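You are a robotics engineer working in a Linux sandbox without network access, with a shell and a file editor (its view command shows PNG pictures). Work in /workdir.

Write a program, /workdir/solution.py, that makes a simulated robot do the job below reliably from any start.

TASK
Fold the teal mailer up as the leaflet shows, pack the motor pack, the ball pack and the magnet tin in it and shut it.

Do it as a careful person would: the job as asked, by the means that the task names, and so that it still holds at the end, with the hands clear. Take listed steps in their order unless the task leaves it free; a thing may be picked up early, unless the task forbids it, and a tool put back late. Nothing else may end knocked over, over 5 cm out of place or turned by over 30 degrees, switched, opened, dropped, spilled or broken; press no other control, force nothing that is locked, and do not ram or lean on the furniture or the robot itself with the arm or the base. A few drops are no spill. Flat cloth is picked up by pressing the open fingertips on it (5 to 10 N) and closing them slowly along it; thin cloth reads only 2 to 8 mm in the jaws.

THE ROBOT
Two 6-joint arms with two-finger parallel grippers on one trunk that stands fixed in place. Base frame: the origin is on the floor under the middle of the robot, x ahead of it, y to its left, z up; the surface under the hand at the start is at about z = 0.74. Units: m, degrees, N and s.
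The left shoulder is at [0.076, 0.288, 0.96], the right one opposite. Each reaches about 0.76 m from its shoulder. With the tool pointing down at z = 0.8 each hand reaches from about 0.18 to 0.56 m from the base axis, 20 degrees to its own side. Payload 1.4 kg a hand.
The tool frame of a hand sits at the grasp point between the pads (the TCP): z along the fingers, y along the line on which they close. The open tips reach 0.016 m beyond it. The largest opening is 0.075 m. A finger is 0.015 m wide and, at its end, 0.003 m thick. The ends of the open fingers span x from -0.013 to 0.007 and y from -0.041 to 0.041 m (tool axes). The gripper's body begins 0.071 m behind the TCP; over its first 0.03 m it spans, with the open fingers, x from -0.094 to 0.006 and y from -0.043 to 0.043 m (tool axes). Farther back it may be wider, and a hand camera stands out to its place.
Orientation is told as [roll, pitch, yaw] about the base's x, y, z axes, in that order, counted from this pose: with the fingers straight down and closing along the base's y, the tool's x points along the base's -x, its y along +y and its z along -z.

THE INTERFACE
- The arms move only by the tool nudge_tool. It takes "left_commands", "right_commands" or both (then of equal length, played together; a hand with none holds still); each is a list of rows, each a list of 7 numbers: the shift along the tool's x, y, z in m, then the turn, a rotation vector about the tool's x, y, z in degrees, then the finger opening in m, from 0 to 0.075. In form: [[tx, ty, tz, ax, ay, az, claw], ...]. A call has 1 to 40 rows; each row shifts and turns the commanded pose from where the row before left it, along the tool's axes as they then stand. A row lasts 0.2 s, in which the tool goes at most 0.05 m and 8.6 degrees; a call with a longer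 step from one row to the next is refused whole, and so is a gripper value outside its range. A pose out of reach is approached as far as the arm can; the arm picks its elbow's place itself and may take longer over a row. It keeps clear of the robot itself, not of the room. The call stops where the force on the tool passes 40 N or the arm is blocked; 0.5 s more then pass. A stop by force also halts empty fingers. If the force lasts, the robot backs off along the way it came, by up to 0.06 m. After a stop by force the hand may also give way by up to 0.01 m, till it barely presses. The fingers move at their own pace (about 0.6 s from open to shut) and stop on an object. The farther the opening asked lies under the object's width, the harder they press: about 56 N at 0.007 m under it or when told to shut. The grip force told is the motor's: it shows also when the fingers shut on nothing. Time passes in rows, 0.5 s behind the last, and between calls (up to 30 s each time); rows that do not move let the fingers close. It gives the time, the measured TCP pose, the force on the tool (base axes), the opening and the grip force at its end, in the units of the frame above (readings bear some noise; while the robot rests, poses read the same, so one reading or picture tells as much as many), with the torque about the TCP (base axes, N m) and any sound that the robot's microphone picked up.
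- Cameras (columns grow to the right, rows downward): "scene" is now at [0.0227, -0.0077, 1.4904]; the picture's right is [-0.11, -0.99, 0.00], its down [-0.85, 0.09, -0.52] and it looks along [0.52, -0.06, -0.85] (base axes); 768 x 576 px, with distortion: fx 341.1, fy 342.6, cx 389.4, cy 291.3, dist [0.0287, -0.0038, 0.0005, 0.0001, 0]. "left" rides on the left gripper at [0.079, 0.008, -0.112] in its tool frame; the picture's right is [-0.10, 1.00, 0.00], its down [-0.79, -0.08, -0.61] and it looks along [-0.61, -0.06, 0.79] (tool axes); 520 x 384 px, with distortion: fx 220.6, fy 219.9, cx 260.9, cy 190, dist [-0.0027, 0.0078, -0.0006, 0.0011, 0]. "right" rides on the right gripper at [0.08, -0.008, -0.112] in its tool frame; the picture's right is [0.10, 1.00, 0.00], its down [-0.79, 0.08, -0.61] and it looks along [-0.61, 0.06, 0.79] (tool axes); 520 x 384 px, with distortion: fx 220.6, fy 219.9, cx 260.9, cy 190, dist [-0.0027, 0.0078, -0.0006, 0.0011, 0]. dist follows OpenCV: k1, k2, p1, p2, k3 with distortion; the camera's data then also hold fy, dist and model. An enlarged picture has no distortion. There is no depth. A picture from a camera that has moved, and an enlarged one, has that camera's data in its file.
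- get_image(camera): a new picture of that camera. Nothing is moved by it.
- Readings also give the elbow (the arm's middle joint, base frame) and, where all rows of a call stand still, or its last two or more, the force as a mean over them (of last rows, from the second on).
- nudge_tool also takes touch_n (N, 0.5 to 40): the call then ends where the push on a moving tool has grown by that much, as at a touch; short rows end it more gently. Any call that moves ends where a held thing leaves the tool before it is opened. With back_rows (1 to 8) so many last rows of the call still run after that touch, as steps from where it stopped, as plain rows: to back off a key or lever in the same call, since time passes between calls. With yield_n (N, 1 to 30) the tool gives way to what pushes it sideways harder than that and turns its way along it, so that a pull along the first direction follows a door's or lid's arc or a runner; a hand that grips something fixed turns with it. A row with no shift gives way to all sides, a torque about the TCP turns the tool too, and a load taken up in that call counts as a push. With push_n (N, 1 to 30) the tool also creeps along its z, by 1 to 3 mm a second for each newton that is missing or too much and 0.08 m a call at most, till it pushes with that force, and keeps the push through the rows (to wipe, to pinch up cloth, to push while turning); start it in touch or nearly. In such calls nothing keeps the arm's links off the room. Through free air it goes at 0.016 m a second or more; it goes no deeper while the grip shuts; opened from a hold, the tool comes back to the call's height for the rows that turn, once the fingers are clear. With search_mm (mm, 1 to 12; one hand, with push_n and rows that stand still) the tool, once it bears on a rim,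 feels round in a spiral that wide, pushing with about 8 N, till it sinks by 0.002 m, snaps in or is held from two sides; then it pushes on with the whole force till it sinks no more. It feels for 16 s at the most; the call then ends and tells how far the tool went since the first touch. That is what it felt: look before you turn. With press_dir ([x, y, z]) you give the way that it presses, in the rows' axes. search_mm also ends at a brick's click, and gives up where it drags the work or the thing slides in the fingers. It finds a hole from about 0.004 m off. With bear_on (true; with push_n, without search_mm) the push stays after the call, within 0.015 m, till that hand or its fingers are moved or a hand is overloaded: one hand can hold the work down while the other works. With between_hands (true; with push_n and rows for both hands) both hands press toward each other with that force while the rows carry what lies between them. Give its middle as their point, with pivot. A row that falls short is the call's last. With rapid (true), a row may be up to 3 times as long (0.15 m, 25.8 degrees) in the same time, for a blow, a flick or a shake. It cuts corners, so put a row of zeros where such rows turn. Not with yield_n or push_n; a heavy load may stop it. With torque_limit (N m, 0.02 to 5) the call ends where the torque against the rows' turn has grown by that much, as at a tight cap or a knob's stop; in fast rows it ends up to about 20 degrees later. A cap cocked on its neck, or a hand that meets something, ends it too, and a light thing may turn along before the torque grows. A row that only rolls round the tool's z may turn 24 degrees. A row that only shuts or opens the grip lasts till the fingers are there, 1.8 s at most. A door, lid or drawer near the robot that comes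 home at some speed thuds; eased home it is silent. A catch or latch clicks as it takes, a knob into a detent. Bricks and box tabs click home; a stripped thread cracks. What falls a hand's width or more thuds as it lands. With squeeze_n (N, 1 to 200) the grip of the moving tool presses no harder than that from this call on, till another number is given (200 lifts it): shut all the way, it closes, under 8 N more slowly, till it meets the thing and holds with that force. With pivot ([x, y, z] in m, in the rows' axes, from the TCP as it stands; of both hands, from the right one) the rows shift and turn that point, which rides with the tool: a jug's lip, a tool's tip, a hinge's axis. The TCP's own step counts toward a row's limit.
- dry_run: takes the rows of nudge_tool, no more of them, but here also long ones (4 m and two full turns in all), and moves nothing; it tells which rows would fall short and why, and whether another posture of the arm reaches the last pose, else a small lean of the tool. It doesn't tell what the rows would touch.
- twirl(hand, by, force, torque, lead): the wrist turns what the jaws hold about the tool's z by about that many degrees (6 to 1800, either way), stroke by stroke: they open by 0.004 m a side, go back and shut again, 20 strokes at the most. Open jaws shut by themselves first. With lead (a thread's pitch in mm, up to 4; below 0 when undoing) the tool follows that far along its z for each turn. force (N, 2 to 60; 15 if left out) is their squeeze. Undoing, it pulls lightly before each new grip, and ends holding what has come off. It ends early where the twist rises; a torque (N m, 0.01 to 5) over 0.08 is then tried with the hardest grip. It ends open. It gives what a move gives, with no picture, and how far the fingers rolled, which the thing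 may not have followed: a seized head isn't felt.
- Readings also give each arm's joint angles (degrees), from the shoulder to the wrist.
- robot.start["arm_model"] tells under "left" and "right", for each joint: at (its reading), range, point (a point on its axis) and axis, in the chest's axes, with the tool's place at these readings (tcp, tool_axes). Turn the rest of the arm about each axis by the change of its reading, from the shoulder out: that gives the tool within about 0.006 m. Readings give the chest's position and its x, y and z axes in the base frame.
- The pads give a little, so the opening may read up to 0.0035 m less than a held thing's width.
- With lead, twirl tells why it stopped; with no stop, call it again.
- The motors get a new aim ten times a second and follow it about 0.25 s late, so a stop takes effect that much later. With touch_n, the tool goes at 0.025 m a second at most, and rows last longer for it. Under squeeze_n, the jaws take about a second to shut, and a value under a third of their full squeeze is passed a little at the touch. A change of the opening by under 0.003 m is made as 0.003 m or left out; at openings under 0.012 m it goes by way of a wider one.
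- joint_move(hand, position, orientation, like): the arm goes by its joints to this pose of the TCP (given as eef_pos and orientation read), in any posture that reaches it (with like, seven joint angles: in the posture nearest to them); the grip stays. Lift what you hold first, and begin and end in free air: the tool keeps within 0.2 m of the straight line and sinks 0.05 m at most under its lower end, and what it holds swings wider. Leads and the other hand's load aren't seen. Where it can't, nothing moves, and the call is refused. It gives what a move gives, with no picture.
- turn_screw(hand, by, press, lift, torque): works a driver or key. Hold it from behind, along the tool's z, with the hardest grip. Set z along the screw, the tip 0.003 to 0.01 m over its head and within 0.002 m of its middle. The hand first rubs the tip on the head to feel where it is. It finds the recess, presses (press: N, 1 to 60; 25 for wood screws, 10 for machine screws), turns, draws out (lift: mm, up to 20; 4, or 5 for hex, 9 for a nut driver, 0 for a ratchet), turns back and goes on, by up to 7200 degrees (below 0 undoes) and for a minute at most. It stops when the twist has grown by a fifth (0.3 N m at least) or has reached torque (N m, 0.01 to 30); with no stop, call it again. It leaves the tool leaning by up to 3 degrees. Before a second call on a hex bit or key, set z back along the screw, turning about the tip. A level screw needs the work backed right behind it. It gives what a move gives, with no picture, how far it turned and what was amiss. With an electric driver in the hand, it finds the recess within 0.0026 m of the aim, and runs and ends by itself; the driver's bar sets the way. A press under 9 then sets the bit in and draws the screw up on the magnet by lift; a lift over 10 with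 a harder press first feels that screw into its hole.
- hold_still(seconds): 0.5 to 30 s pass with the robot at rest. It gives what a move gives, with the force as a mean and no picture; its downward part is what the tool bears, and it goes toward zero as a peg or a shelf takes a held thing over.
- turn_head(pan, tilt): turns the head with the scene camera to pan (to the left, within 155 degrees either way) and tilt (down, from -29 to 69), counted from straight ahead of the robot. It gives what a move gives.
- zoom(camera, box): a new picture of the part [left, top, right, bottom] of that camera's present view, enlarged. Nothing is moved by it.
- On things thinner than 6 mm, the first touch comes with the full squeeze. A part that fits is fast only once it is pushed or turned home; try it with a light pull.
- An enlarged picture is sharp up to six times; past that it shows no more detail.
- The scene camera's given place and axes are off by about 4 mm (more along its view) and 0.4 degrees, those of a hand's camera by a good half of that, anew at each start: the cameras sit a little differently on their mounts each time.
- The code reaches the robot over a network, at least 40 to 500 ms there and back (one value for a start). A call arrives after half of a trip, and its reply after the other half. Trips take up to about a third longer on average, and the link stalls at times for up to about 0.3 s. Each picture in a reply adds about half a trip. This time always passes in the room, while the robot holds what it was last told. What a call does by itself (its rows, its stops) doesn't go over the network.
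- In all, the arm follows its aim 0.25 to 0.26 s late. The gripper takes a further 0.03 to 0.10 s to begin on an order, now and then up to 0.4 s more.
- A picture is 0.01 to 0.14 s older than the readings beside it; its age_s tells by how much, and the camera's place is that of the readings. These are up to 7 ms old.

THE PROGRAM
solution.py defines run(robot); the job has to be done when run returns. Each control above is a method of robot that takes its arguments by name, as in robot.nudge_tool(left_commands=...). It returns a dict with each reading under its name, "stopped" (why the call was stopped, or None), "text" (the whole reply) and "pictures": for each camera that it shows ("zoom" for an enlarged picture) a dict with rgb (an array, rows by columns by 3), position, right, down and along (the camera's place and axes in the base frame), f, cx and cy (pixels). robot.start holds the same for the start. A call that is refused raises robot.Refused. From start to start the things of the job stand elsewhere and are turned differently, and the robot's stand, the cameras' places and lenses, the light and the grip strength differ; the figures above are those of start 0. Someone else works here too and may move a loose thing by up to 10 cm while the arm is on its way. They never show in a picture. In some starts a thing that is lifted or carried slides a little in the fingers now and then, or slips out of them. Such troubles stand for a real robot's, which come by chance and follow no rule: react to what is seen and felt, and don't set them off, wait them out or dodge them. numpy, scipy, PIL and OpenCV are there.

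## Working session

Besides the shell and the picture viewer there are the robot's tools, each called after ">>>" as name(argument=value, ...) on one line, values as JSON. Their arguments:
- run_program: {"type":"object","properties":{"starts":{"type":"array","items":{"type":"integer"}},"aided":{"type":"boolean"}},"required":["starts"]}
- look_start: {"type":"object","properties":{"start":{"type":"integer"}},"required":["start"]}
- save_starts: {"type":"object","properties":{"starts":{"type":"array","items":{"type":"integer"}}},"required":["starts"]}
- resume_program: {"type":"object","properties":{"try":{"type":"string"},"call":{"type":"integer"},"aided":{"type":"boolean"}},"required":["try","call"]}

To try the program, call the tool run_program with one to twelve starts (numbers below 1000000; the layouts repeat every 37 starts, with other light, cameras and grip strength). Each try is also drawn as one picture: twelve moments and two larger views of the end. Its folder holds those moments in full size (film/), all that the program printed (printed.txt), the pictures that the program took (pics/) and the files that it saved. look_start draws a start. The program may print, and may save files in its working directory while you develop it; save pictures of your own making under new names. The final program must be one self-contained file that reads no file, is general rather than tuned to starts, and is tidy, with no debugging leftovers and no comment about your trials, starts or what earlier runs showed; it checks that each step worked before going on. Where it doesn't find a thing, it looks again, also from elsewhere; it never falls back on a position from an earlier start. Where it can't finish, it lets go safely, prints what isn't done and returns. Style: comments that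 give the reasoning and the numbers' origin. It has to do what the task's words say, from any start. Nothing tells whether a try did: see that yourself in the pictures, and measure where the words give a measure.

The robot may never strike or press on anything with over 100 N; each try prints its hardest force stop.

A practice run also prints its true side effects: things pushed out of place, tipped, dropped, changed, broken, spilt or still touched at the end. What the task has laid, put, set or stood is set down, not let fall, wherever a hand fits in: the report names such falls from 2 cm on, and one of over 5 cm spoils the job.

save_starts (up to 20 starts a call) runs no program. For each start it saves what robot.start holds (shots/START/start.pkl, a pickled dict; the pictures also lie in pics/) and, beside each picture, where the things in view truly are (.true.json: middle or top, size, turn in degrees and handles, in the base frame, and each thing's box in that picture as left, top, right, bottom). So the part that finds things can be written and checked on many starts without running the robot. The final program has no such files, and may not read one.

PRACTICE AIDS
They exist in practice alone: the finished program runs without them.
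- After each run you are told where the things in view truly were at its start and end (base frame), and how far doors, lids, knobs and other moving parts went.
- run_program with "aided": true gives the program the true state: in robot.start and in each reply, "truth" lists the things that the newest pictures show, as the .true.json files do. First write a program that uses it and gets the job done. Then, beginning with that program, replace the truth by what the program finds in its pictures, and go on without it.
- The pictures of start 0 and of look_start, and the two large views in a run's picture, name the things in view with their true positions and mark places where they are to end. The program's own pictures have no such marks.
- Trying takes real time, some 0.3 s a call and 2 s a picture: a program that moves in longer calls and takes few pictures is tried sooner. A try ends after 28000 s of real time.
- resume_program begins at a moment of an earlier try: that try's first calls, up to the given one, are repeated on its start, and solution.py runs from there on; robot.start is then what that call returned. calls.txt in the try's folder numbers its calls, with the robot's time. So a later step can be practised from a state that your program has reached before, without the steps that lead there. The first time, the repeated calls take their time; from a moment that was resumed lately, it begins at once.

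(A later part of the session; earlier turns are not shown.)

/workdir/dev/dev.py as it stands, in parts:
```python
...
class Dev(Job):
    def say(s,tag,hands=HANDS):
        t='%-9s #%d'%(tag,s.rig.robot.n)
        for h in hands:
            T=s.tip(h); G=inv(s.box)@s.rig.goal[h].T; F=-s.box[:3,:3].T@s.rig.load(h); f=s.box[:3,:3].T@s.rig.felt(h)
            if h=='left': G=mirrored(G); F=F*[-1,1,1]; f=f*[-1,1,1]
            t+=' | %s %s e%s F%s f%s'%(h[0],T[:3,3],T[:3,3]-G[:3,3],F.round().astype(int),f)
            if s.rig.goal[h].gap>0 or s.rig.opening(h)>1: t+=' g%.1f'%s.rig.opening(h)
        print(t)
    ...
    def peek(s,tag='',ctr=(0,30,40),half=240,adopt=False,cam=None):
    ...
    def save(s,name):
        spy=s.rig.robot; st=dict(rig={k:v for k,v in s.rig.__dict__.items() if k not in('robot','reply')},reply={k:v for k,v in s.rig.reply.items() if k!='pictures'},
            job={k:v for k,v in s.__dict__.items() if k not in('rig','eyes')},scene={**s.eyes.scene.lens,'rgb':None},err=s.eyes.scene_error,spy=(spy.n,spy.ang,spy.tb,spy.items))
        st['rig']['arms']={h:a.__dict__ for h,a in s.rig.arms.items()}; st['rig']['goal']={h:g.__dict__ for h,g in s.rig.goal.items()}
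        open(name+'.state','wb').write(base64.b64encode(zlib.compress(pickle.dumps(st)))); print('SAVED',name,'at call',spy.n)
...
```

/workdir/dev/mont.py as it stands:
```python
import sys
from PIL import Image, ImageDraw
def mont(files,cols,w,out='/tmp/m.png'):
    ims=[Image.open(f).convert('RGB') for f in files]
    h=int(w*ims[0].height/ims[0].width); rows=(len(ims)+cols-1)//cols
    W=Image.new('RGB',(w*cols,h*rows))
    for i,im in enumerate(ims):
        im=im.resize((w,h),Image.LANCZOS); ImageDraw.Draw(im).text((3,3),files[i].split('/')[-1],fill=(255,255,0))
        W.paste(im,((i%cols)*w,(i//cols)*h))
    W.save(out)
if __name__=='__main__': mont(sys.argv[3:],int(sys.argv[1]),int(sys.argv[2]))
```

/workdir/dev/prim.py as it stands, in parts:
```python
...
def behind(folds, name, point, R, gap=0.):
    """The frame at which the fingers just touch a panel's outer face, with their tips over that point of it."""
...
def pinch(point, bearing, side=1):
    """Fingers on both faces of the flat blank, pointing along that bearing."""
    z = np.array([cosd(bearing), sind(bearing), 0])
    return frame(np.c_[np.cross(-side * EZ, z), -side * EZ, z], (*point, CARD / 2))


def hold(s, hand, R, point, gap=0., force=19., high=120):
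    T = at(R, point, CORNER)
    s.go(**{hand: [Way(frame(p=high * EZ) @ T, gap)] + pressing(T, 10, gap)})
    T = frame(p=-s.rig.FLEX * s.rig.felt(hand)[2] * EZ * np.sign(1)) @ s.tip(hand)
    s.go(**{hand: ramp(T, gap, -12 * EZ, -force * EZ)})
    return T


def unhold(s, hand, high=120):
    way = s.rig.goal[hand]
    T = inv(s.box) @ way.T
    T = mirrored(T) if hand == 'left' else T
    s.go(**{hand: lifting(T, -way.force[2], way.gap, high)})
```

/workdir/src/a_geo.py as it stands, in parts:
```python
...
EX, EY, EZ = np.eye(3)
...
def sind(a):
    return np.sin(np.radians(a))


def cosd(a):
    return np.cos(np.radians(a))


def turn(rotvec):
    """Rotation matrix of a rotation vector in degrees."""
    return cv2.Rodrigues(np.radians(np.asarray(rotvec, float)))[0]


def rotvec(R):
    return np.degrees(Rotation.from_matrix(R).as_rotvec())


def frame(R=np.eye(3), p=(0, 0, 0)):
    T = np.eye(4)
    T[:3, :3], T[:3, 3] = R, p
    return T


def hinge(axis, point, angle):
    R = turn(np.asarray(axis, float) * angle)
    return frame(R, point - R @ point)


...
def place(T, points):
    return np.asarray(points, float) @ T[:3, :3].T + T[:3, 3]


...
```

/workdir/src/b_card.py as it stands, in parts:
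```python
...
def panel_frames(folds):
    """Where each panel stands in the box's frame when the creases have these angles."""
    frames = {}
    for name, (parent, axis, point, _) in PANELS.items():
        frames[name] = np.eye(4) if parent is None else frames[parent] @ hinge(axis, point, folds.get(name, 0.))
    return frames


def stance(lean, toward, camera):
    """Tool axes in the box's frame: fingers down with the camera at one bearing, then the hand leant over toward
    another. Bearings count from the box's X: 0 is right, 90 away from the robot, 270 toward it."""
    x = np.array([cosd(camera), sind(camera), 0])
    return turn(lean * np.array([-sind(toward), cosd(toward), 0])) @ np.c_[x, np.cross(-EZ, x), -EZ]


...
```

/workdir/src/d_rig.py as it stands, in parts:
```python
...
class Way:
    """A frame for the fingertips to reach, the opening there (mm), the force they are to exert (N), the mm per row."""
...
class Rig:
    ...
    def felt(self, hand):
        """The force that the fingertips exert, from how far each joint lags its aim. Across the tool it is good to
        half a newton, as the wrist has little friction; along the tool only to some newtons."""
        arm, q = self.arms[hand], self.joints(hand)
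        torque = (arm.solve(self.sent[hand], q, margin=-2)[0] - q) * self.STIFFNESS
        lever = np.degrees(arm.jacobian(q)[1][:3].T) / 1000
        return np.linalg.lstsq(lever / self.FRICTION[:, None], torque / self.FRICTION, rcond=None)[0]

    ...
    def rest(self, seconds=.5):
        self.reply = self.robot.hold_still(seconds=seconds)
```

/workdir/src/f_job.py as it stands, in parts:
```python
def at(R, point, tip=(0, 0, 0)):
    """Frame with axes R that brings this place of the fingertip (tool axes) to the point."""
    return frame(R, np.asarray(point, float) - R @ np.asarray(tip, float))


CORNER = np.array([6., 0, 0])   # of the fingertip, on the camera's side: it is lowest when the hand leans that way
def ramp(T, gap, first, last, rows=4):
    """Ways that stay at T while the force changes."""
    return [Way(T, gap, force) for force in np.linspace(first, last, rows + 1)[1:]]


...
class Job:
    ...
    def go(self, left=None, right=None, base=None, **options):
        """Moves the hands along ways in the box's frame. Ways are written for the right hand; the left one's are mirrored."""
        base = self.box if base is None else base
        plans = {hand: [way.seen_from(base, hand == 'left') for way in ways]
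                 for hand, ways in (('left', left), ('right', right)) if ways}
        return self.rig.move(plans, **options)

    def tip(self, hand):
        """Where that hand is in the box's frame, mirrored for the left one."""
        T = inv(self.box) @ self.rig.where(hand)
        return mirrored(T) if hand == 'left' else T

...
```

>>> resume_program(try="033_start19", call=53, aided=true)

```text
start 19: the program ran to its end; ended at 107 s after 16 calls; force stops 2, the hardest at 47 N; side effects: mailer back is still touched; picture: runs/036_start19/film.png
truly, at the start (base frame, m): teal mailer middle [0.336, -0.001, 0.741], turned -78.0 degrees; motor pack middle [0.279, 0.287, 0.749], turned -99.0 degrees; teal mailer inside top [0.34, 0.0, 0.743], turned -78.0 degrees; ball pack middle [0.417, 0.238, 0.748], turned 21.0 degrees; magnet tin middle [0.353, -0.45, 0.748], turned -162.0 degrees; teal mailer right outer wall middle [0.363, -0.128, 0.741], turned to -0.0 degrees (shut 90.0, open 0.0); teal mailer right front ear middle [0.278, -0.135, 0.741], turned to -0.0 degrees (shut 90.0, open 0.0); teal mailer right wall top middle [0.37, -0.162, 0.741], turned to 0.0 degrees (shut 90.0, open 0.0); teal mailer right inner wall middle [0.377, -0.196, 0.741], turned to 0.0 degrees (shut 90.0, open 0.0); teal mailer front wall middle [0.252, -0.019, 0.741], turned to 0.0 degrees (shut 90.0, open 0.0); teal mailer right back ear middle [0.443, -0.1, 0.741], turned to 0.0 degrees (shut 90.0, open 0.0); teal mailer back wall middle [0.419, 0.017, 0.741], turned to -0.0 degrees (shut 90.0, open 0.0); teal mailer left outer wall middle [0.308, 0.126, 0.741], turned to -0.0 degrees (shut 90.0, open 0.0); teal mailer left wall top middle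 [0.301, 0.16, 0.741], turned to 0.0 degrees (shut 90.0, open 0.0); teal mailer left inner wall middle [0.294, 0.194, 0.741], turned to 0.0 degrees (shut 90.0, open 0.0); teal mailer left front ear middle [0.229, 0.097, 0.741], turned to -0.0 degrees (shut 90.0, open 0.0)
truly, at the end (base frame, m): teal mailer middle [0.355, 0.005, 0.742], turned -88.0 degrees; motor pack middle [0.279, 0.287, 0.749], turned -99.0 degrees; teal mailer inside top [0.359, 0.005, 0.743], turned -88.0 degrees; ball pack middle [0.432, 0.24, 0.748], turned 18.0 degrees; magnet tin middle [0.353, -0.45, 0.748], turned -162.0 degrees; teal mailer back wall middle [0.441, 0.008, 0.742], turned to -0.0 degrees (shut 90.0, open 0.0); teal mailer lid middle [0.524, 0.011, 0.742], turned to 0.5 degrees (shut 90.0, open 0.0); teal mailer right back ear middle [0.443, -0.111, 0.742], turned to 0.2 degrees (shut 90.0, open 0.0); teal mailer right lid wing middle [0.528, -0.1, 0.742], turned to 0.3 degrees (shut 90.0, open 0.0); teal mailer front wall middle [0.27, 0.002, 0.742], turned to 0.1 degrees (shut 90.0, open 0.0); teal mailer left back ear middle [0.435, 0.127, 0.742], turned to 0.2 degrees (shut 90.0, open 0.0); teal mailer right front ear middle [0.275, -0.116, 0.742], turned to 0.0 degrees (shut 90.0, open 0.0); teal mailer left lid wing middle [0.521, 0.121, 0.742], turned to 0.2 degrees (shut 90.0, open 0.0); teal mailer tuck flap middle [0.605, 0.013, 0.743], turned to -0.0 degrees (shut 90.0, open 0.0); teal mailer right outer wall middle [0.359, -0.125, 0.742], turned to 0.1 degrees (shut 90.0, open 0.0); teal mailer left outer wall middle [0.351, 0.135, 0.742], turned to -0.0 degrees (shut 90.0, open 0.0)
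truly, parts that move: teal mailer right outer wall turns from 90 (shut) to 0 (open) degrees: -0 at the start, -0 to 0.1 on the way, 0.1 at the end; teal mailer right front ear turns from 90 (shut) to 0 (open) degrees: -0 at the start, -0 to -0 on the way, 0 at the end; teal mailer right wall top turns from 90 (shut) to 0 (open) degrees: 0 at the start, 0 to 0.4 on the way, 0.4 at the end; teal mailer right inner wall turns from 90 (shut) to 0 (open) degrees: 0 at the start, 0 to 0 on the way, -0 at the end; teal mailer front wall turns from 90 (shut) to 0 (open) degrees: 0 at the start, 0 to 0.1 on the way, 0.1 at the end; teal mailer right back ear turns from 90 (shut) to 0 (open) degrees: 0 at the start, 0 to 0.2 on the way, 0.2 at the end; teal mailer back wall turns from 90 (shut) to 0 (open) degrees: -0 at the start, -0.1 to -0 on the way, -0 at the end; teal mailer left outer wall turns from 90 (shut) to 0 (open) degrees: -0 at the start, -0 to -0 on the way, -0 at the end
hold      #56 | l [-19.7  98.1   4.7] e[ 0.4 -0.2 -2.6] F[ -1  -1 -22] f[  0.2   0.4 -18.1] g19.4 | r [  41.3 -124.8  123.5] e[ 1.2 -0.7  0. ] F[0 1 0] f[-2.   0.  -3.7]
land      #57 | l [-19.7  97.9   4.6] e[ 0.4 -0.4 -2.7] F[  0   0 -22] f[  0.3   0.3 -18.2] g19.4 | r [  40.2 -123.5    4.4] e[0.1 0.6 1.4] F[-3  2 -7] f[ -6.    0.6 -11.1]
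pre       #58 | l [-19.4  96.    4.1] e[ 0.7 -2.3 -3.3] F[ -2  -2 -22] f[  0.5  -2.1 -17.4] g19.7 | r [  41.5 -119.8    4.1] e[ 1.4 -0.6 -0.3] F[ -5   8 -13] f[-3.2  7.5 -5.2]
45        #59 | l [-19.4  95.8   4.1] e[ 0.7 -2.5 -3.2] F[ -1  -3 -22] f[  0.5  -2.2 -17.4] g19.7 | r [ 38.6 -53.9 128.6] e[-1.5 14.6  2.9] F[0 2 1] f[ 0.8 -0.6  1.5]
  ~ box d=[ 0.1 -0.5  0.2] tilt 0 LID 1
  ~ box d=[ 0.1 -0.5  0.2] tilt 0 LID 1
   !! 64 stopped in row 4 (right hand): the force on the tool passed its limit at 45 N (the readings are from after the stop); the commanded pose is now the measured one
over      #64 | l [-22.8  97.4   9. ] e[-2.7 -0.9  1.7] F[ 0 -3 -5] f[  0.3  -2.6 -21.5] g20.0 | r [  35.6 -128.9    5.1] e[0. 0. 0.] F[ 0 -2  2] f[0. 0. 0.]
   !! 65 stopped in row 2 (right hand): the force on the tool passed its limit at 47 N (the readings are from after the stop); the commanded pose is now the measured one
90        #66 | l [-22.7  98.1   9.8] e[-2.6 -0.3  2.5] F[ 0  0 -1] f[ -0.   -2.8 -22.5] g20.0 | r [  35.9 -128.7    4.5] e[0.  0.1 0. ] F[-4  0 -8] f[-0.  -0.2 -0. ]
  ~ box d=[ 1.1 -0.6  0.2] tilt 0 LID 1
off       #68 | l [-22.8  98.    9.8] e[-2.7 -0.4  2.5] F[ 0 -1 -2] f[ -0.   -2.8 -22.5] g20.0 | r [  34.3 -101.6  102.8] e[-0.4 -0.7 -2.2] F[ 3 -1  1] f[ 4.  -1.8  6.7]
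  ~ box d=[ 1.1 -0.6  0.2] tilt 0 LID 0
SAVED b1 at call 69
```

```bash
cd /workdir && cat > dev/x7.py <<'E'
def main(s):
    X=30
    def edge(a,out=0,up=0,x=X): return np.array([x,54-(171+out)*cosd(a)-1.5*sind(a),1.5+(171+out)*sind(a)-1.5*cosd(a)+up])
    TH=hold(s,'left',turn(-EX*14)@stance(30,0,0),(-15,98,3),20); s.say('hold')
    def f(a,P): T=min(a/6,2.3); return P*np.array([0,cosd(a),-sind(a)])+T*np.array([0,sind(a),cosd(a)])
    for lean,P,top in ((4,6,9),(4,9,9),(0,6,9),(-4,6,9),(0,9,25)):
        R=turn(EX*lean)@stance(35,0,0); C=(6,np.sign(R[1,1])*1.9,0); print('--',lean,P)
        s.go(right=[Way(at(R,edge(0,5,z),C),pace=p) for z,p in ((40,35),(5,20),(0,3))]); s.say('land %s'%place(s.tip('right'),C),['right'])
        s.go(left=ramp(TH,20,-19*EZ,(0,-P/2,-19)),right=ramp(at(R,edge(0),C),0,0*EY,P*EY)+[Way(at(R,edge(0,0,z),C),force=P*EY) for z in (.3,.6,.9)]); s.say('pre %s'%place(s.tip('right'),C),['right'])
        for aa in ((.3,.6,1),(1.5,2,3),(4,6,9),(12,16,20,25)):
            if aa[-1]>top: break
            s.go(right=[Way(at(R,edge(a,0,.9),C),force=f(a,P)) for a in aa]); s.say('%d %s'%(aa[-1],place(s.tip('right'),C)),['right'])
        if top>20: s.rig.rest(5)
        s.peek(ctr=(0,0,60))
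        s.go(left=ramp(TH,20,(0,-P/2,-19),-19*EZ),right=[Way(at(R,edge(a*top),C),force=f(a*top,P*a)) for a in (.8,.6,.4,.2)]+[Way(at(R,edge(top*.2,15),C))]); s.peek(ctr=(0,0,60),adopt=True)
E
./mk x7 runs/033_start19/flat.state
```

```text
(no output)
```

>>> resume_program(try="033_start19", call=53, aided=true)

```text
start 19: the program ran to its end; ended at 128 s after 44 calls; force stops 0; side effects: mailer back is still touched; picture: runs/037_start19/film.png
truly, at the start (base frame, m): teal mailer middle [0.336, -0.001, 0.741], turned -78.0 degrees; motor pack middle [0.279, 0.287, 0.749], turned -99.0 degrees; teal mailer inside top [0.34, 0.0, 0.743], turned -78.0 degrees; ball pack middle [0.417, 0.238, 0.748], turned 21.0 degrees; magnet tin middle [0.353, -0.45, 0.748], turned -162.0 degrees; teal mailer right outer wall middle [0.363, -0.128, 0.741], turned to -0.0 degrees (shut 90.0, open 0.0); teal mailer right front ear middle [0.278, -0.135, 0.741], turned to -0.0 degrees (shut 90.0, open 0.0); teal mailer right wall top middle [0.37, -0.162, 0.741], turned to 0.0 degrees (shut 90.0, open 0.0); teal mailer right inner wall middle [0.377, -0.196, 0.741], turned to 0.0 degrees (shut 90.0, open 0.0); teal mailer front wall middle [0.252, -0.019, 0.741], turned to 0.0 degrees (shut 90.0, open 0.0); teal mailer right back ear middle [0.443, -0.1, 0.741], turned to 0.0 degrees (shut 90.0, open 0.0); teal mailer back wall middle [0.419, 0.017, 0.741], turned to -0.0 degrees (shut 90.0, open 0.0); teal mailer left outer wall middle [0.308, 0.126, 0.741], turned to -0.0 degrees (shut 90.0, open 0.0); teal mailer left wall top middle [0.301, 0.16, 0.741], turned to 0.0 degrees (shut 90.0, open 0.0); teal mailer left inner wall middle [0.294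, 0.194, 0.741], turned to 0.0 degrees (shut 90.0, open 0.0); teal mailer left front ear middle [0.229, 0.097, 0.741], turned to -0.0 degrees (shut 90.0, open 0.0)
truly, at the end (base frame, m): teal mailer middle [0.356, 0.006, 0.746], turned -88.0 degrees; motor pack middle [0.279, 0.287, 0.749], turned -99.0 degrees; teal mailer inside top [0.36, 0.006, 0.747], turned -88.0 degrees; ball pack middle [0.433, 0.241, 0.748], turned 18.0 degrees; magnet tin middle [0.353, -0.45, 0.748], turned -162.0 degrees; teal mailer back wall middle [0.442, 0.009, 0.741], turned to 4.8 degrees (shut 90.0, open 0.0); teal mailer front wall middle [0.271, 0.004, 0.754], turned to 1.3 degrees (shut 90.0, open 0.0); teal mailer lid middle [0.525, 0.011, 0.742], turned to 1.0 degrees (shut 90.0, open 0.0); teal mailer right front ear middle [0.276, -0.115, 0.754], turned to 0.0 degrees (shut 90.0, open 0.0); teal mailer right back ear middle [0.444, -0.11, 0.742], turned to 0.2 degrees (shut 90.0, open 0.0); teal mailer right lid wing middle [0.529, -0.099, 0.742], turned to 0.3 degrees (shut 90.0, open 0.0); teal mailer left back ear middle [0.437, 0.127, 0.742], turned to 0.2 degrees (shut 90.0, open 0.0); teal mailer left lid wing middle [0.522, 0.121, 0.742], turned to 0.2 degrees (shut 90.0, open 0.0); teal mailer tuck flap middle [0.606, 0.014, 0.743], turned to -0.0 degrees (shut 90.0, open 0.0); teal mailer right outer wall middle [0.36, -0.124, 0.746], turned to 0.0 degrees (shut 90.0, open 0.0); teal mailer left front ear middle [0.269, 0.122, 0.754], turned to 0.0 degrees (shut 90.0, open 0.0)
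truly, parts that move: teal mailer right outer wall turns from 90 (shut) to 0 (open) degrees: -0 at the start, -0 to -0 on the way, 0 at the end; teal mailer right front ear turns from 90 (shut) to 0 (open) degrees: -0 at the start, -0 to -0 on the way, 0 at the end; teal mailer right wall top turns from 90 (shut) to 0 (open) degrees: 0 at the start, 0 to 0.4 on the way, 0.4 at the end; teal mailer right inner wall turns from 90 (shut) to 0 (open) degrees: 0 at the start, 0 to 0 on the way, -0 at the end; teal mailer front wall turns from 90 (shut) to 0 (open) degrees: 0 at the start, 0 to 6.7 on the way, 1.3 at the end; teal mailer right back ear turns from 90 (shut) to 0 (open) degrees: 0 at the start, 0 to 0.2 on the way, 0.2 at the end; teal mailer back wall turns from 90 (shut) to 0 (open) degrees: -0 at the start, -0.1 to 17.7 on the way, 4.8 at the end; teal mailer left outer wall turns from 90 (shut) to 0 (open) degrees: -0 at the start, -0 to -0 on the way, -0 at the end
 tilt 0 F 1
-- 4 9
land [  30.4 -122.6    1.2] #64 | r [  25.4 -124.7    4.5] e[ 0.4 -0.6  1.2] F[-4  1 -8] f[ -5.9   0.9 -10.4]
pre [  30.7 -112.4    1.6] #65 | r [  25.7 -114.5    4.8] e[0.6 4.6 0.6] F[-3 10 -6] f[-2.1  9.2 -3.2]
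1 [  30.9 -112.     3.8] #66 | r [  26.  -114.1    7. ] e[ 0.9  5.  -0.1] F[2 6 2] f[1.2 8.5 2.2]
3 [  30.3 -111.9    9.3] #67 | r [  25.3 -114.    12.5] e[ 0.2  5.  -0.6] F[-2  7  4] f[3.6 8.  7.1]
9 [  30.5 -109.8   27.3] #68 | r [  25.6 -111.9   30.5] e[ 0.5  5.3 -0.4] F[0 4 3] f[2.7 7.6 5.3]
  ~ box d=[ 0.  1. -0.] tilt 8 F 3 B 7
  ~ box d=[ 0.  1. -0.] tilt 0 F 1
-- 0 6
land [  30.  -121.7    0.9] #72 | r [  25.1 -123.6    4.3] e[-0.   0.3  0.8] F[ 0  1 -7] f[-3.  -0.5 -5.1]
pre [  30.2 -114.1    1.1] #73 | r [  25.3 -116.     4.5] e[0.2 2.9 0.2] F[-3  8 -2] f[-0.9  5.9 -0.7]
1 [  30.3 -114.2    4.3] #74 | r [  25.4 -116.1    7.7] e[0.3 2.8 0.4] F[1 2 2] f[-1.3  5.8 -1.9]
3 [  30.1 -113.8    9.8] #75 | r [  25.2 -115.7   13.2] e[ 0.1  3.  -0.1] F[-1  3  2] f[0.6 5.7 1.7]
9 [  30.3 -111.7   27.8] #76 | r [  25.4 -113.5   31.2] e[0.3 3.5 0.1] F[-1  5  3] f[-0.4  5.2  1. ]
  ~ box d=[ 0.  0. -0.] tilt 8 F 3 B 8
  ~ box d=[ 0.  0. -0.] tilt 0 F 1
-- -4 6
land [  29.9 -121.3    1.1] #80 | r [  25.  -123.     4.6] e[-0.1  0.7  1.1] F[-1  1 -2] f[-3.4 -0.5 -5.1]
pre [  30.4 -114.6    0.9] #81 | r [  25.5 -116.2    4.5] e[ 0.4  2.4 -0. ] F[-3  7 -2] f[-0.5  5.7 -0.9]
1 [  30.1 -114.3    3.1] #82 | r [  25.2 -115.9    6.7] e[ 0.1  2.7 -0.8] F[0 6 2] f[2.1 5.9 3.8]
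3 [  30.  -114.2    9.5] #83 | r [  25.1 -115.8   13. ] e[ 0.   2.7 -0.4] F[-1  5  3] f[1.  5.7 2.1]
9 [  30.5 -111.9   27.7] #84 | r [  25.5 -113.5   31.2] e[ 0.4  3.3 -0. ] F[-1  5  4] f[-0.4  5.7  0.4]
  ~ box d=[ 0.  0. -0.] tilt 8 F 3 B 8
  ~ box d=[ 0.  0. -0.] tilt 0 F 1
-- 0 9
land [  30.  -122.2    0.9] #88 | r [  25.1 -124.1    4.3] e[ 0.  -0.2  0.9] F[-2  2 -5] f[-3.1  0.1 -5.6]
pre [  30.4 -113.     1.4] #89 | r [  25.5 -114.9    4.8] e[0.4 4.  0.5] F[-3  7 -1] f[-1.5  8.7 -2.5]
1 [  30.6 -113.1    3.8] #90 | r [  25.7 -115.     7.2] e[ 0.6  3.9 -0.1] F[1 6 3] f[0.2 8.5 0.4]
3 [  30.4 -112.9    9.6] #91 | r [  25.5 -114.8   13. ] e[ 0.4  3.9 -0.3] F[-2  7  3] f[0.8 8.5 1.9]
9 [  30.5 -110.4   28. ] #92 | r [  25.6 -112.3   31.4] e[0.5 4.7 0.3] F[1 9 4] f[-0.7  8.7 -1. ]
25 [ 31.2 -97.8  73.2] #93 | r [ 26.2 -99.7  76.6] e[ 1.1  3.8 -0.1] F[-1  7  1] f[-1.4  8.1 -3.1]
  ~ box d=[ 0.1  4.  -0. ] tilt 21 F 7 B 18 LID 4
  ~ box d=[ 0.  0. -0.] tilt 5 F 1 B 5 LID 1
```

```bash
cd /workdir && cat $(ls -d runs/* | tail -1)/printed.txt | cut -c1-150
```

```text
hold      #55 | l [-17.7  99.3   4.4] e[ 1.4  0.4 -3. ] F[  0  -2 -22] f[  0.    0.4 -17.9] g19.4 | r [379.2 -63.6 210.8] e[ 0.7 -0.1  0.8] F[1 2 2] f
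-- 4 6
land [  30.4 -121.     1.3] #56 | r [  25.5 -123.2    4.6] e[0.4 1.  1.3] F[-2  1 -6] f[-5.7  0.8 -9.7]
pre [  31.2 -118.5    0.9] #57 | r [  26.3 -120.5    4.2] e[ 1.2 -1.4  0. ] F[ -7   7 -11] f[-3.6  7.4 -6.5]
1 [  30.4 -113.6    3.2] #58 | r [  25.4 -115.7    6.5] e[ 0.4  3.4 -0.7] F[-1  4  3] f[2.9 5.  6. ]
3 [  30.4 -113.3    9.2] #59 | r [  25.4 -115.3   12.4] e[ 0.4  3.6 -0.7] F[-1  5  3] f[2.9 5.  6.2]
9 [  30.7 -111.    27.8] #60 | r [  25.8 -113.1   31.1] e[0.7 4.1 0.1] F[1 3 4] f[-0.1  5.6  1.2]
  ~ box d=[0.1 0.5 0.2] tilt 8 F 3 B 7
  ~ box d=[ 0.1 -0.5  0.2] tilt 0 F 1
-- 4 9
land [  30.4 -122.6    1.2] #64 | r [  25.4 -124.7    4.5] e[ 0.4 -0.6  1.2] F[-4  1 -8] f[ -5.9   0.9 -10.4]
pre [  30.7 -112.4    1.6] #65 | r [  25.7 -114.5    4.8] e[0.6 4.6 0.6] F[-3 10 -6] f[-2.1  9.2 -3.2]
1 [  30.9 -112.     3.8] #66 | r [  26.  -114.1    7. ] e[ 0.9  5.  -0.1] F[2 6 2] f[1.2 8.5 2.2]
3 [  30.3 -111.9    9.3] #67 | r [  25.3 -114.    12.5] e[ 0.2  5.  -0.6] F[-2  7  4] f[3.6 8.  7.1]
9 [  30.5 -109.8   27.3] #68 | r [  25.6 -111.9   30.5] e[ 0.5  5.3 -0.4] F[0 4 3] f[2.7 7.6 5.3]
  ~ box d=[ 0.  1. -0.] tilt 8 F 3 B 7
  ~ box d=[ 0.  1. -0.] tilt 0 F 1
-- 0 6
land [  30.  -121.7    0.9] #72 | r [  25.1 -123.6    4.3] e[-0.   0.3  0.8] F[ 0  1 -7] f[-3.  -0.5 -5.1]
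pre [  30.2 -114.1    1.1] #73 | r [  25.3 -116.     4.5] e[0.2 2.9 0.2] F[-3  8 -2] f[-0.9  5.9 -0.7]
1 [  30.3 -114.2    4.3] #74 | r [  25.4 -116.1    7.7] e[0.3 2.8 0.4] F[1 2 2] f[-1.3  5.8 -1.9]
3 [  30.1 -113.8    9.8] #75 | r [  25.2 -115.7   13.2] e[ 0.1  3.  -0.1] F[-1  3  2] f[0.6 5.7 1.7]
9 [  30.3 -111.7   27.8] #76 | r [  25.4 -113.5   31.2] e[0.3 3.5 0.1] F[-1  5  3] f[-0.4  5.2  1. ]
  ~ box d=[ 0.  0. -0.] tilt 8 F 3 B 8
  ~ box d=[ 0.  0. -0.] tilt 0 F 1
-- -4 6
land [  29.9 -121.3    1.1] #80 | r [  25.  -123.     4.6] e[-0.1  0.7  1.1] F[-1  1 -2] f[-3.4 -0.5 -5.1]
pre [  30.4 -114.6    0.9] #81 | r [  25.5 -116.2    4.5] e[ 0.4  2.4 -0. ] F[-3  7 -2] f[-0.5  5.7 -0.9]
1 [  30.1 -114.3    3.1] #82 | r [  25.2 -115.9    6.7] e[ 0.1  2.7 -0.8] F[0 6 2] f[2.1 5.9 3.8]
3 [  30.  -114.2    9.5] #83 | r [  25.1 -115.8   13. ] e[ 0.   2.7 -0.4] F[-1  5  3] f[1.  5.7 2.1]
9 [  30.5 -111.9   27.7] #84 | r [  25.5 -113.5   31.2] e[ 0.4  3.3 -0. ] F[-1  5  4] f[-0.4  5.7  0.4]
  ~ box d=[ 0.  0. -0.] tilt 8 F 3 B 8
  ~ box d=[ 0.  0. -0.] tilt 0 F 1
-- 0 9
land [  30.  -122.2    0.9] #88 | r [  25.1 -124.1    4.3] e[ 0.  -0.2  0.9] F[-2  2 -5] f[-3.1  0.1 -5.6]
pre [  30.4 -113.     1.4] #89 | r [  25.5 -114.9    4.8] e[0.4 4.  0.5] F[-3  7 -1] f[-1.5  8.7 -2.5]
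1 [  30.6 -113.1    3.8] #90 | r [  25.7 -115.     7.2] e[ 0.6  3.9 -0.1] F[1 6 3] f[0.2 8.5 0.4]
3 [  30.4 -112.9    9.6] #91 | r [  25.5 -114.8   13. ] e[ 0.4  3.9 -0.3] F[-2  7  3] f[0.8 8.5 1.9]
9 [  30.5 -110.4   28. ] #92 | r [  25.6 -112.3   31.4] e[0.5 4.7 0.3] F[1 9 4] f[-0.7  8.7 -1. ]
25 [ 31.2 -97.8  73.2] #93 | r [ 26.2 -99.7  76.6] e[ 1.1  3.8 -0.1] F[-1  7  1] f[-1.4  8.1 -3.1]
  ~ box d=[ 0.1  4.  -0. ] tilt 21 F 7 B 18 LID 4
  ~ box d=[ 0.  0. -0.] tilt 5 F 1 B 5 LID 1
```

```bash
cd /workdir
cat >> dev/prim.py <<'E'


def catch(s, hand, R, edge, push, angles, torque):
    """edge(a): lower rim of the cut edge at lift a; push: level direction into the card."""
    corner = np.array([6, 1.9 * np.sign(R[:, 1] @ push), 0])
    T = at(R, edge(0), corner)
    s.go(**{hand: [Way(frame(p=z * EZ - 4 * push) @ T, pace=pace) for z, pace in ((40, 35), (5, 20), (-.5, 3))]})
    level = (place(s.tip(hand), corner)[2] - s.rig.FLEX * s.rig.felt(hand)[2]) * EZ
    print('level', level[2])
    T = frame(p=level) @ T
    s.go(**{hand: ramp(T, 0, 0 * push, 8 * push) + [Way(frame(p=z * EZ) @ T, force=8 * push) for z in np.linspace(0, .8, 6)]})
    s.say('pre', [hand])
    s.go(**{hand: [Way(at(R, edge(a) + level + .8 * EZ, corner), force=8 * (cosd(a) * push - sind(a) * EZ) + min(a / 6, 1) * torque * (sind(a) * push + cosd(a) * EZ))
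                   for a in angles]})
    return corner
E
cat > dev/x6.py <<'E'
def main(s):
    R=stance(35,0,0); X=30
    def edge(a,out=0,x=X): return np.array([x,54-(171+out)*cosd(a)-1.5*sind(a),1.5+(171+out)*sind(a)-1.5*cosd(a)])
    def tilt(a): return hinge(-EX,np.array([0,54,1.5]),a)
    s.go(right=[Way(at(R,edge(0,5)+120*EZ,CORNER))])
    TH=hold(s,'left',turn(-EX*14)@stance(30,0,0),(-15,98,3),20)
    C=catch(s,'right',R,edge,EY,(.3,.6,1,1.5,2,3,4,6,9,12,16,20,25,30,35),2.3); s.rig.rest(6); s.say('35'); s.peek(ctr=(0,0,60))
    s.go(right=[Way(at(R,edge(a),C),force=h*EY) for a,h in ((30,6),(25,4),(20,2),(15,0))]+[Way(at(R,edge(15,15),C))]); s.peek(ctr=(0,0,60))
    R=turn(EX*6)@R
    a0=s.folds['back']+.37*s.folds['front']
    def face(a,r=153):
        Q=tilt(a); over=np.interp(a,[50,80],[18,0])
        return Q@behind({},'front',(X,54-171+18*sind(a)),Q[:3,:3].T@R) if a>70 else at(R,edge(a),(0,np.sign(R[1,1])*5,-18))
    s.go(right=[Way(frame(p=-12*EY)@face(a0)),Way(face(a0),force=4*EY)]); s.say('over',['right'])
    s.go(right=[Way(face(a),force=np.interp(a,[15,60,90],[5,2.6,2.2])*EY+.8*cosd(a)*EZ) for a in np.linspace(a0,92,18)]); s.rig.rest(10); s.say('90'); s.peek(ctr=(0,0,60))
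    s.go(right=[Way(face(a)) for a in np.arange(85,40,-5)]+[Way(frame(p=-30*EY)@face(45))]); s.peek(ctr=(0,0,60))
    s.save('b1')
    a0=s.folds['back']; folds={'front':s.folds['front']}
    G=pinch((45,-54-28),90+42)
    def P(a,f): return tilt(a)@panel_frames({'front':f})['front']@G
    T=P(a0,folds['front'])
    s.go(right=[Way(T@frame(p=(0,0,-70)),30),Way(T,30,pace=15),Way(T,0)]); s.say('pinched')
    unhold(s,'left'); s.go(left=[Way(frame(stance(20,0,0),(230,0,200)))])
    s.go(right=[Way(P(a,f),force=-4*EZ*min(f/20,1)) for a,f in zip(np.linspace(a0,0,12),np.linspace(0,90,12))]); s.say('90',['right']); s.peek()
    for top in (120,128,136,144):
        s.go(right=[Way(P(0,f),force=-(6+(top-120)/4)*EZ) for f in np.linspace(90,top,8)]); s.rig.rest(10); s.say(str(top),['right']); print(rotvec(s.tip('right')[:3,:3]@P(0,top)[:3,:3].T)); s.peek()
        s.go(right=[Way(P(0,f),force=-3*EZ) for f in np.linspace(top,80,8)]+[Way(P(0,80),30)]); s.peek()
        s.go(right=[Way(P(0,80),0)])
    s.save('f')
E
./mk x6 runs/033_start19/flat.state
```

```text
(no output)
```

>>> resume_program(try="033_start19", call=53, aided=true)

```text
start 19: the program ran to its end; ended at 198 s after 45 calls; force stops 0; side effects: mailer front is still touched; picture: runs/038_start19/film.png
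truly, at the start (base frame, m): teal mailer middle [0.336, -0.001, 0.741], turned -78.0 degrees; motor pack middle [0.279, 0.287, 0.749], turned -99.0 degrees; teal mailer inside top [0.34, 0.0, 0.743], turned -78.0 degrees; ball pack middle [0.417, 0.238, 0.748], turned 21.0 degrees; magnet tin middle [0.353, -0.45, 0.748], turned -162.0 degrees; teal mailer right outer wall middle [0.363, -0.128, 0.741], turned to -0.0 degrees (shut 90.0, open 0.0); teal mailer right front ear middle [0.278, -0.135, 0.741], turned to -0.0 degrees (shut 90.0, open 0.0); teal mailer right wall top middle [0.37, -0.162, 0.741], turned to 0.0 degrees (shut 90.0, open 0.0); teal mailer right inner wall middle [0.377, -0.196, 0.741], turned to 0.0 degrees (shut 90.0, open 0.0); teal mailer front wall middle [0.252, -0.019, 0.741], turned to 0.0 degrees (shut 90.0, open 0.0); teal mailer right back ear middle [0.443, -0.1, 0.741], turned to 0.0 degrees (shut 90.0, open 0.0); teal mailer back wall middle [0.419, 0.017, 0.741], turned to -0.0 degrees (shut 90.0, open 0.0); teal mailer left outer wall middle [0.308, 0.126, 0.741], turned to -0.0 degrees (shut 90.0, open 0.0); teal mailer left wall top middle [0.301, 0.16, 0.741], turned to 0.0 degrees (shut 90.0, open 0.0); teal mailer left inner wall middle [0.294, 0.194, 0.741], turned to 0.0 degrees (shut 90.0, open 0.0); teal mailer left front ear middle [0.229, 0.097, 0.741], turned to -0.0 degrees (shut 90.0, open 0.0)
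truly, at the end (base frame, m): teal mailer middle [0.353, -0.007, 0.752], turned -89.0 degrees; motor pack middle [0.279, 0.287, 0.749], turned -99.0 degrees; teal mailer inside top [0.357, -0.007, 0.753], turned -89.0 degrees; ball pack middle [0.457, 0.247, 0.748], turned 19.0 degrees; magnet tin middle [0.353, -0.45, 0.748], turned -162.0 degrees; teal mailer front wall middle [0.294, -0.008, 0.792], turned to 70.0 degrees (shut 90.0, open 0.0); teal mailer right front ear middle [0.297, -0.126, 0.792], turned to -1.4 degrees (shut 90.0, open 0.0); teal mailer right outer wall middle [0.356, -0.137, 0.753], turned to -0.0 degrees (shut 90.0, open 0.0); teal mailer right wall top middle [0.357, -0.171, 0.753], turned to 0.2 degrees (shut 90.0, open 0.0); teal mailer back wall middle [0.437, -0.005, 0.746], turned to 16.1 degrees (shut 90.0, open 0.0); teal mailer right back ear middle [0.439, -0.123, 0.747], turned to 0.2 degrees (shut 90.0, open 0.0); teal mailer left front ear middle [0.291, 0.111, 0.79], turned to -1.4 degrees (shut 90.0, open 0.0); teal mailer right inner wall middle [0.358, -0.206, 0.753], turned to -0.0 degrees (shut 90.0, open 0.0); teal mailer left outer wall middle [0.35, 0.123, 0.751], turned to 0.8 degrees (shut 90.0, open 0.0); teal mailer left inner wall middle [0.348, 0.192, 0.752], turned to 0.3 degrees (shut 90.0, open 0.0); teal mailer left back ear middle [0.433, 0.114, 0.745], turned to 1.3 degrees (shut 90.0, open 0.0)
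truly, parts that move: teal mailer right outer wall turns from 90 (shut) to 0 (open) degrees: -0 at the start, -0 to 0.9 on the way, -0 at the end; teal mailer right front ear turns from 90 (shut) to 0 (open) degrees: -0 at the start, -1.4 to -0 on the way, -1.4 at the end; teal mailer right wall top turns from 90 (shut) to 0 (open) degrees: 0 at the start, 0 to 0.4 on the way, 0.2 at the end; teal mailer right inner wall turns from 90 (shut) to 0 (open) degrees: 0 at the start, 0 to 0 on the way, -0 at the end; teal mailer front wall turns from 90 (shut) to 0 (open) degrees: 0 at the start, 0 to 133.7 on the way, 70 at the end; teal mailer right back ear turns from 90 (shut) to 0 (open) degrees: 0 at the start, 0 to 0.2 on the way, 0.2 at the end; teal mailer back wall turns from 90 (shut) to 0 (open) degrees: -0 at the start, -0 to 90.4 on the way, 16.1 at the end; teal mailer left outer wall turns from 90 (shut) to 0 (open) degrees: -0 at the start, -0.9 to 0.9 on the way, 0.8 at the end
level 1.376509183474018
pre       #58 | r [  25.7 -114.6    5.7] e[0.7 4.3 0.1] F[-1  8  0] f[-0.9  8.1 -0.7]
35        #60 | l [-19.9  98.    4.7] e[ 0.2 -0.3 -2.6] F[  0   0 -21] f[  0.4   0.2 -18.3] g19.4 | r [ 24.4 -63.8 106.8] e[-0.7 25.1  2.8] F[0 1 1] f[0.  0.5 0.3]
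  ~ box d=[ 0.1 -0.5  0.2] tilt 6 B 6 LID 1
  ~ box d=[ 0.1 -0.5  0.2] tilt 6 B 6 LID 1
over      #64 | r [  21.  -121.3    4.1] e[ 1.3 -1.6  2.2] F[-10  10 -18] f[-13.    7.7 -23.2]
90        #66 | l [-20.   98.1   4.8] e[ 0.1 -0.3 -2.5] F[ -2   2 -22] f[  0.5   0.4 -18.2] g19.4 | r [ 27.8  59.7 158.5] e[-2.2  5.7  3.9] F[0 3 0] f[-0.4  2.1 -1.8]
  ~ box d=[-0.2 54.5  0.2] tilt 91 F 4 B 90 LID 1 LO -1
  ~ box d=[ 0.7 18.5  0.2] tilt 49 F 1 B 48 LID 1
SAVED b1 at call 69
pinched   #70 | l [-20.   98.    4.8] e[ 0.1 -0.4 -2.5] F[ -2   0 -22] f[  0.6   0.3 -18.2] g19.4 | r [ 45.2 -36.4 103.5] e[ 0.2 -0.4  0. ] F[-1  0  0] f[-2.6  1.9 -2.2] g2.2
90        #73 | r [ 46.3 -52.9  28.8] e[ 1.3  1.1 -0.7] F[-1  3 -3] f[-0.5 -0.6 -4.1] g2.2
  ~ box d=[-0.9  0.5  1.2] tilt 0 F 88 B 3 RO 1
120       #76 | r [ 46.2 -38.9  24.5] e[ 1.2  1.1 -1.2] F[ 0  2 -7] f[-1.2 -0.5 -6.3] g2.2
[ 0.5 -0.4  0.3]
  ~ box d=[-0.8  1.5  0.2] tilt 0 F 119 B 3 LID -3 RO 1
  ~ box d=[1.2 1.4 0.2] tilt 9 F 70 B 10 RO 1
128       #82 | r [ 50.1 -29.9  13.3] e[  5.1   6.9 -10.2] F[ 0  2 -2] f[-0.6 -1.1 -3. ] g2.2
[ 3.8 -1.   1.9]
  ~ box d=[ 1.6 16.4  2.2] tilt 1 F 124 B 11 LBE 1 LO 1 RO 0
  ~ box d=[ 6.  -2.7 -0.8] tilt 12 F 73 B 14 LO 1
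136       #88 | r [ 48.7 -28.2  15.2] e[ 3.7  5.7 -5.8] F[  0   3 -12] f[-3.2 -1.6 -9.3] g2.2
[3.4 0.1 2.4]
  ~ box d=[ 3.8 20.4  1.2] tilt 5 F 125 B 16 LFE -1 LBE 1 LO 1 RO 1
  ~ box d=[ 9.  -4.8 -0.8] tilt 12 F 74 B 16 LFE -1 LO 1
144       #94 | r [ 48.  -21.9   9.1] e[ 3.   9.5 -8.9] F[  1   0 -18] f[ -4.2  -4.5 -11.1] g2.4
[5.2 0.9 2.6]
  ~ box d=[ 6.  27.3  1.2] tilt 2 F 134 B 16 LID -1 LFE -1 LBE 1 LO 1 RFE -1 RO 1
  ~ box d=[13.  -3.9 -0.8] tilt 11 F 77 B 16 LFE -1 LBE 1 LO 1 RFE -1
SAVED f at call 98
```

View /workdir/runs/038_start19/film.png

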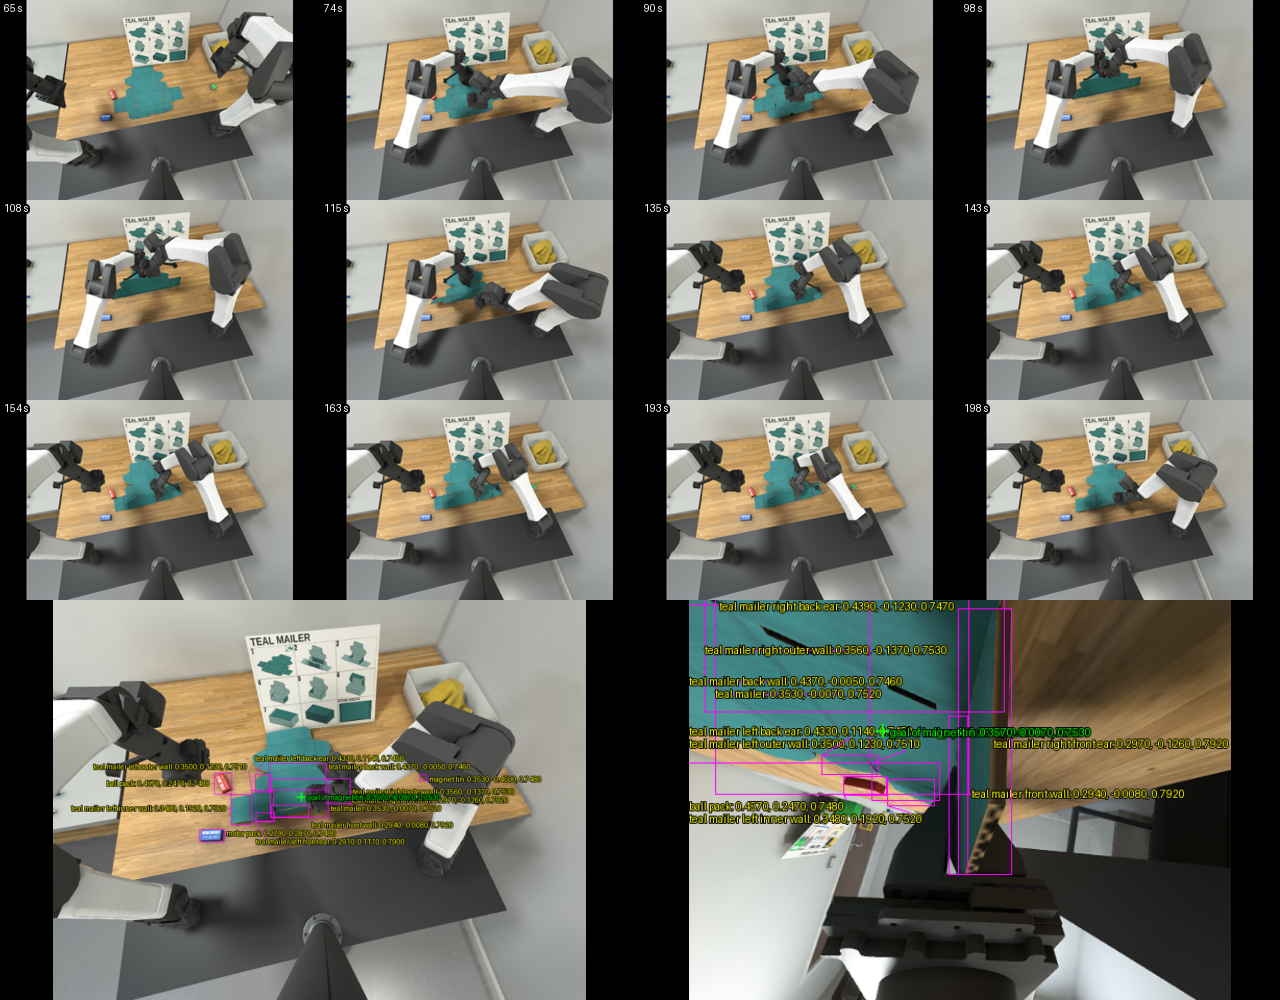

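```bash
cd /workdir/runs/038_start19 && ls pics | grep png | tr '\n' ' '; cat calls.txt | sed -n '68,78p' | cut -c1-200; python3 ../../dev/mont.py 2 700 $(ls pics/*zoom.png | sed -n '4,7p')
```

```text
065_zoom.png 076_zoom.png 078_zoom.png 084_zoom.png 086_zoom.png 093_zoom.png 097_zoom.png 099_zoom.png 105_zoom.png 107_zoom.png 113_zoom.png 115_zoom.png 120_zoom.png 122_zoom.png 68 111.0 s nudge_tool
69 111.1 s zoom
70 114.5 s nudge_tool
71 116.9 s nudge_tool
72 119.5 s nudge_tool
73 122.6 s nudge_tool
74 122.6 s zoom
75 124.9 s nudge_tool
76 135.5 s hold_still
77 135.6 s zoom
78 139.1 s nudge_tool
```

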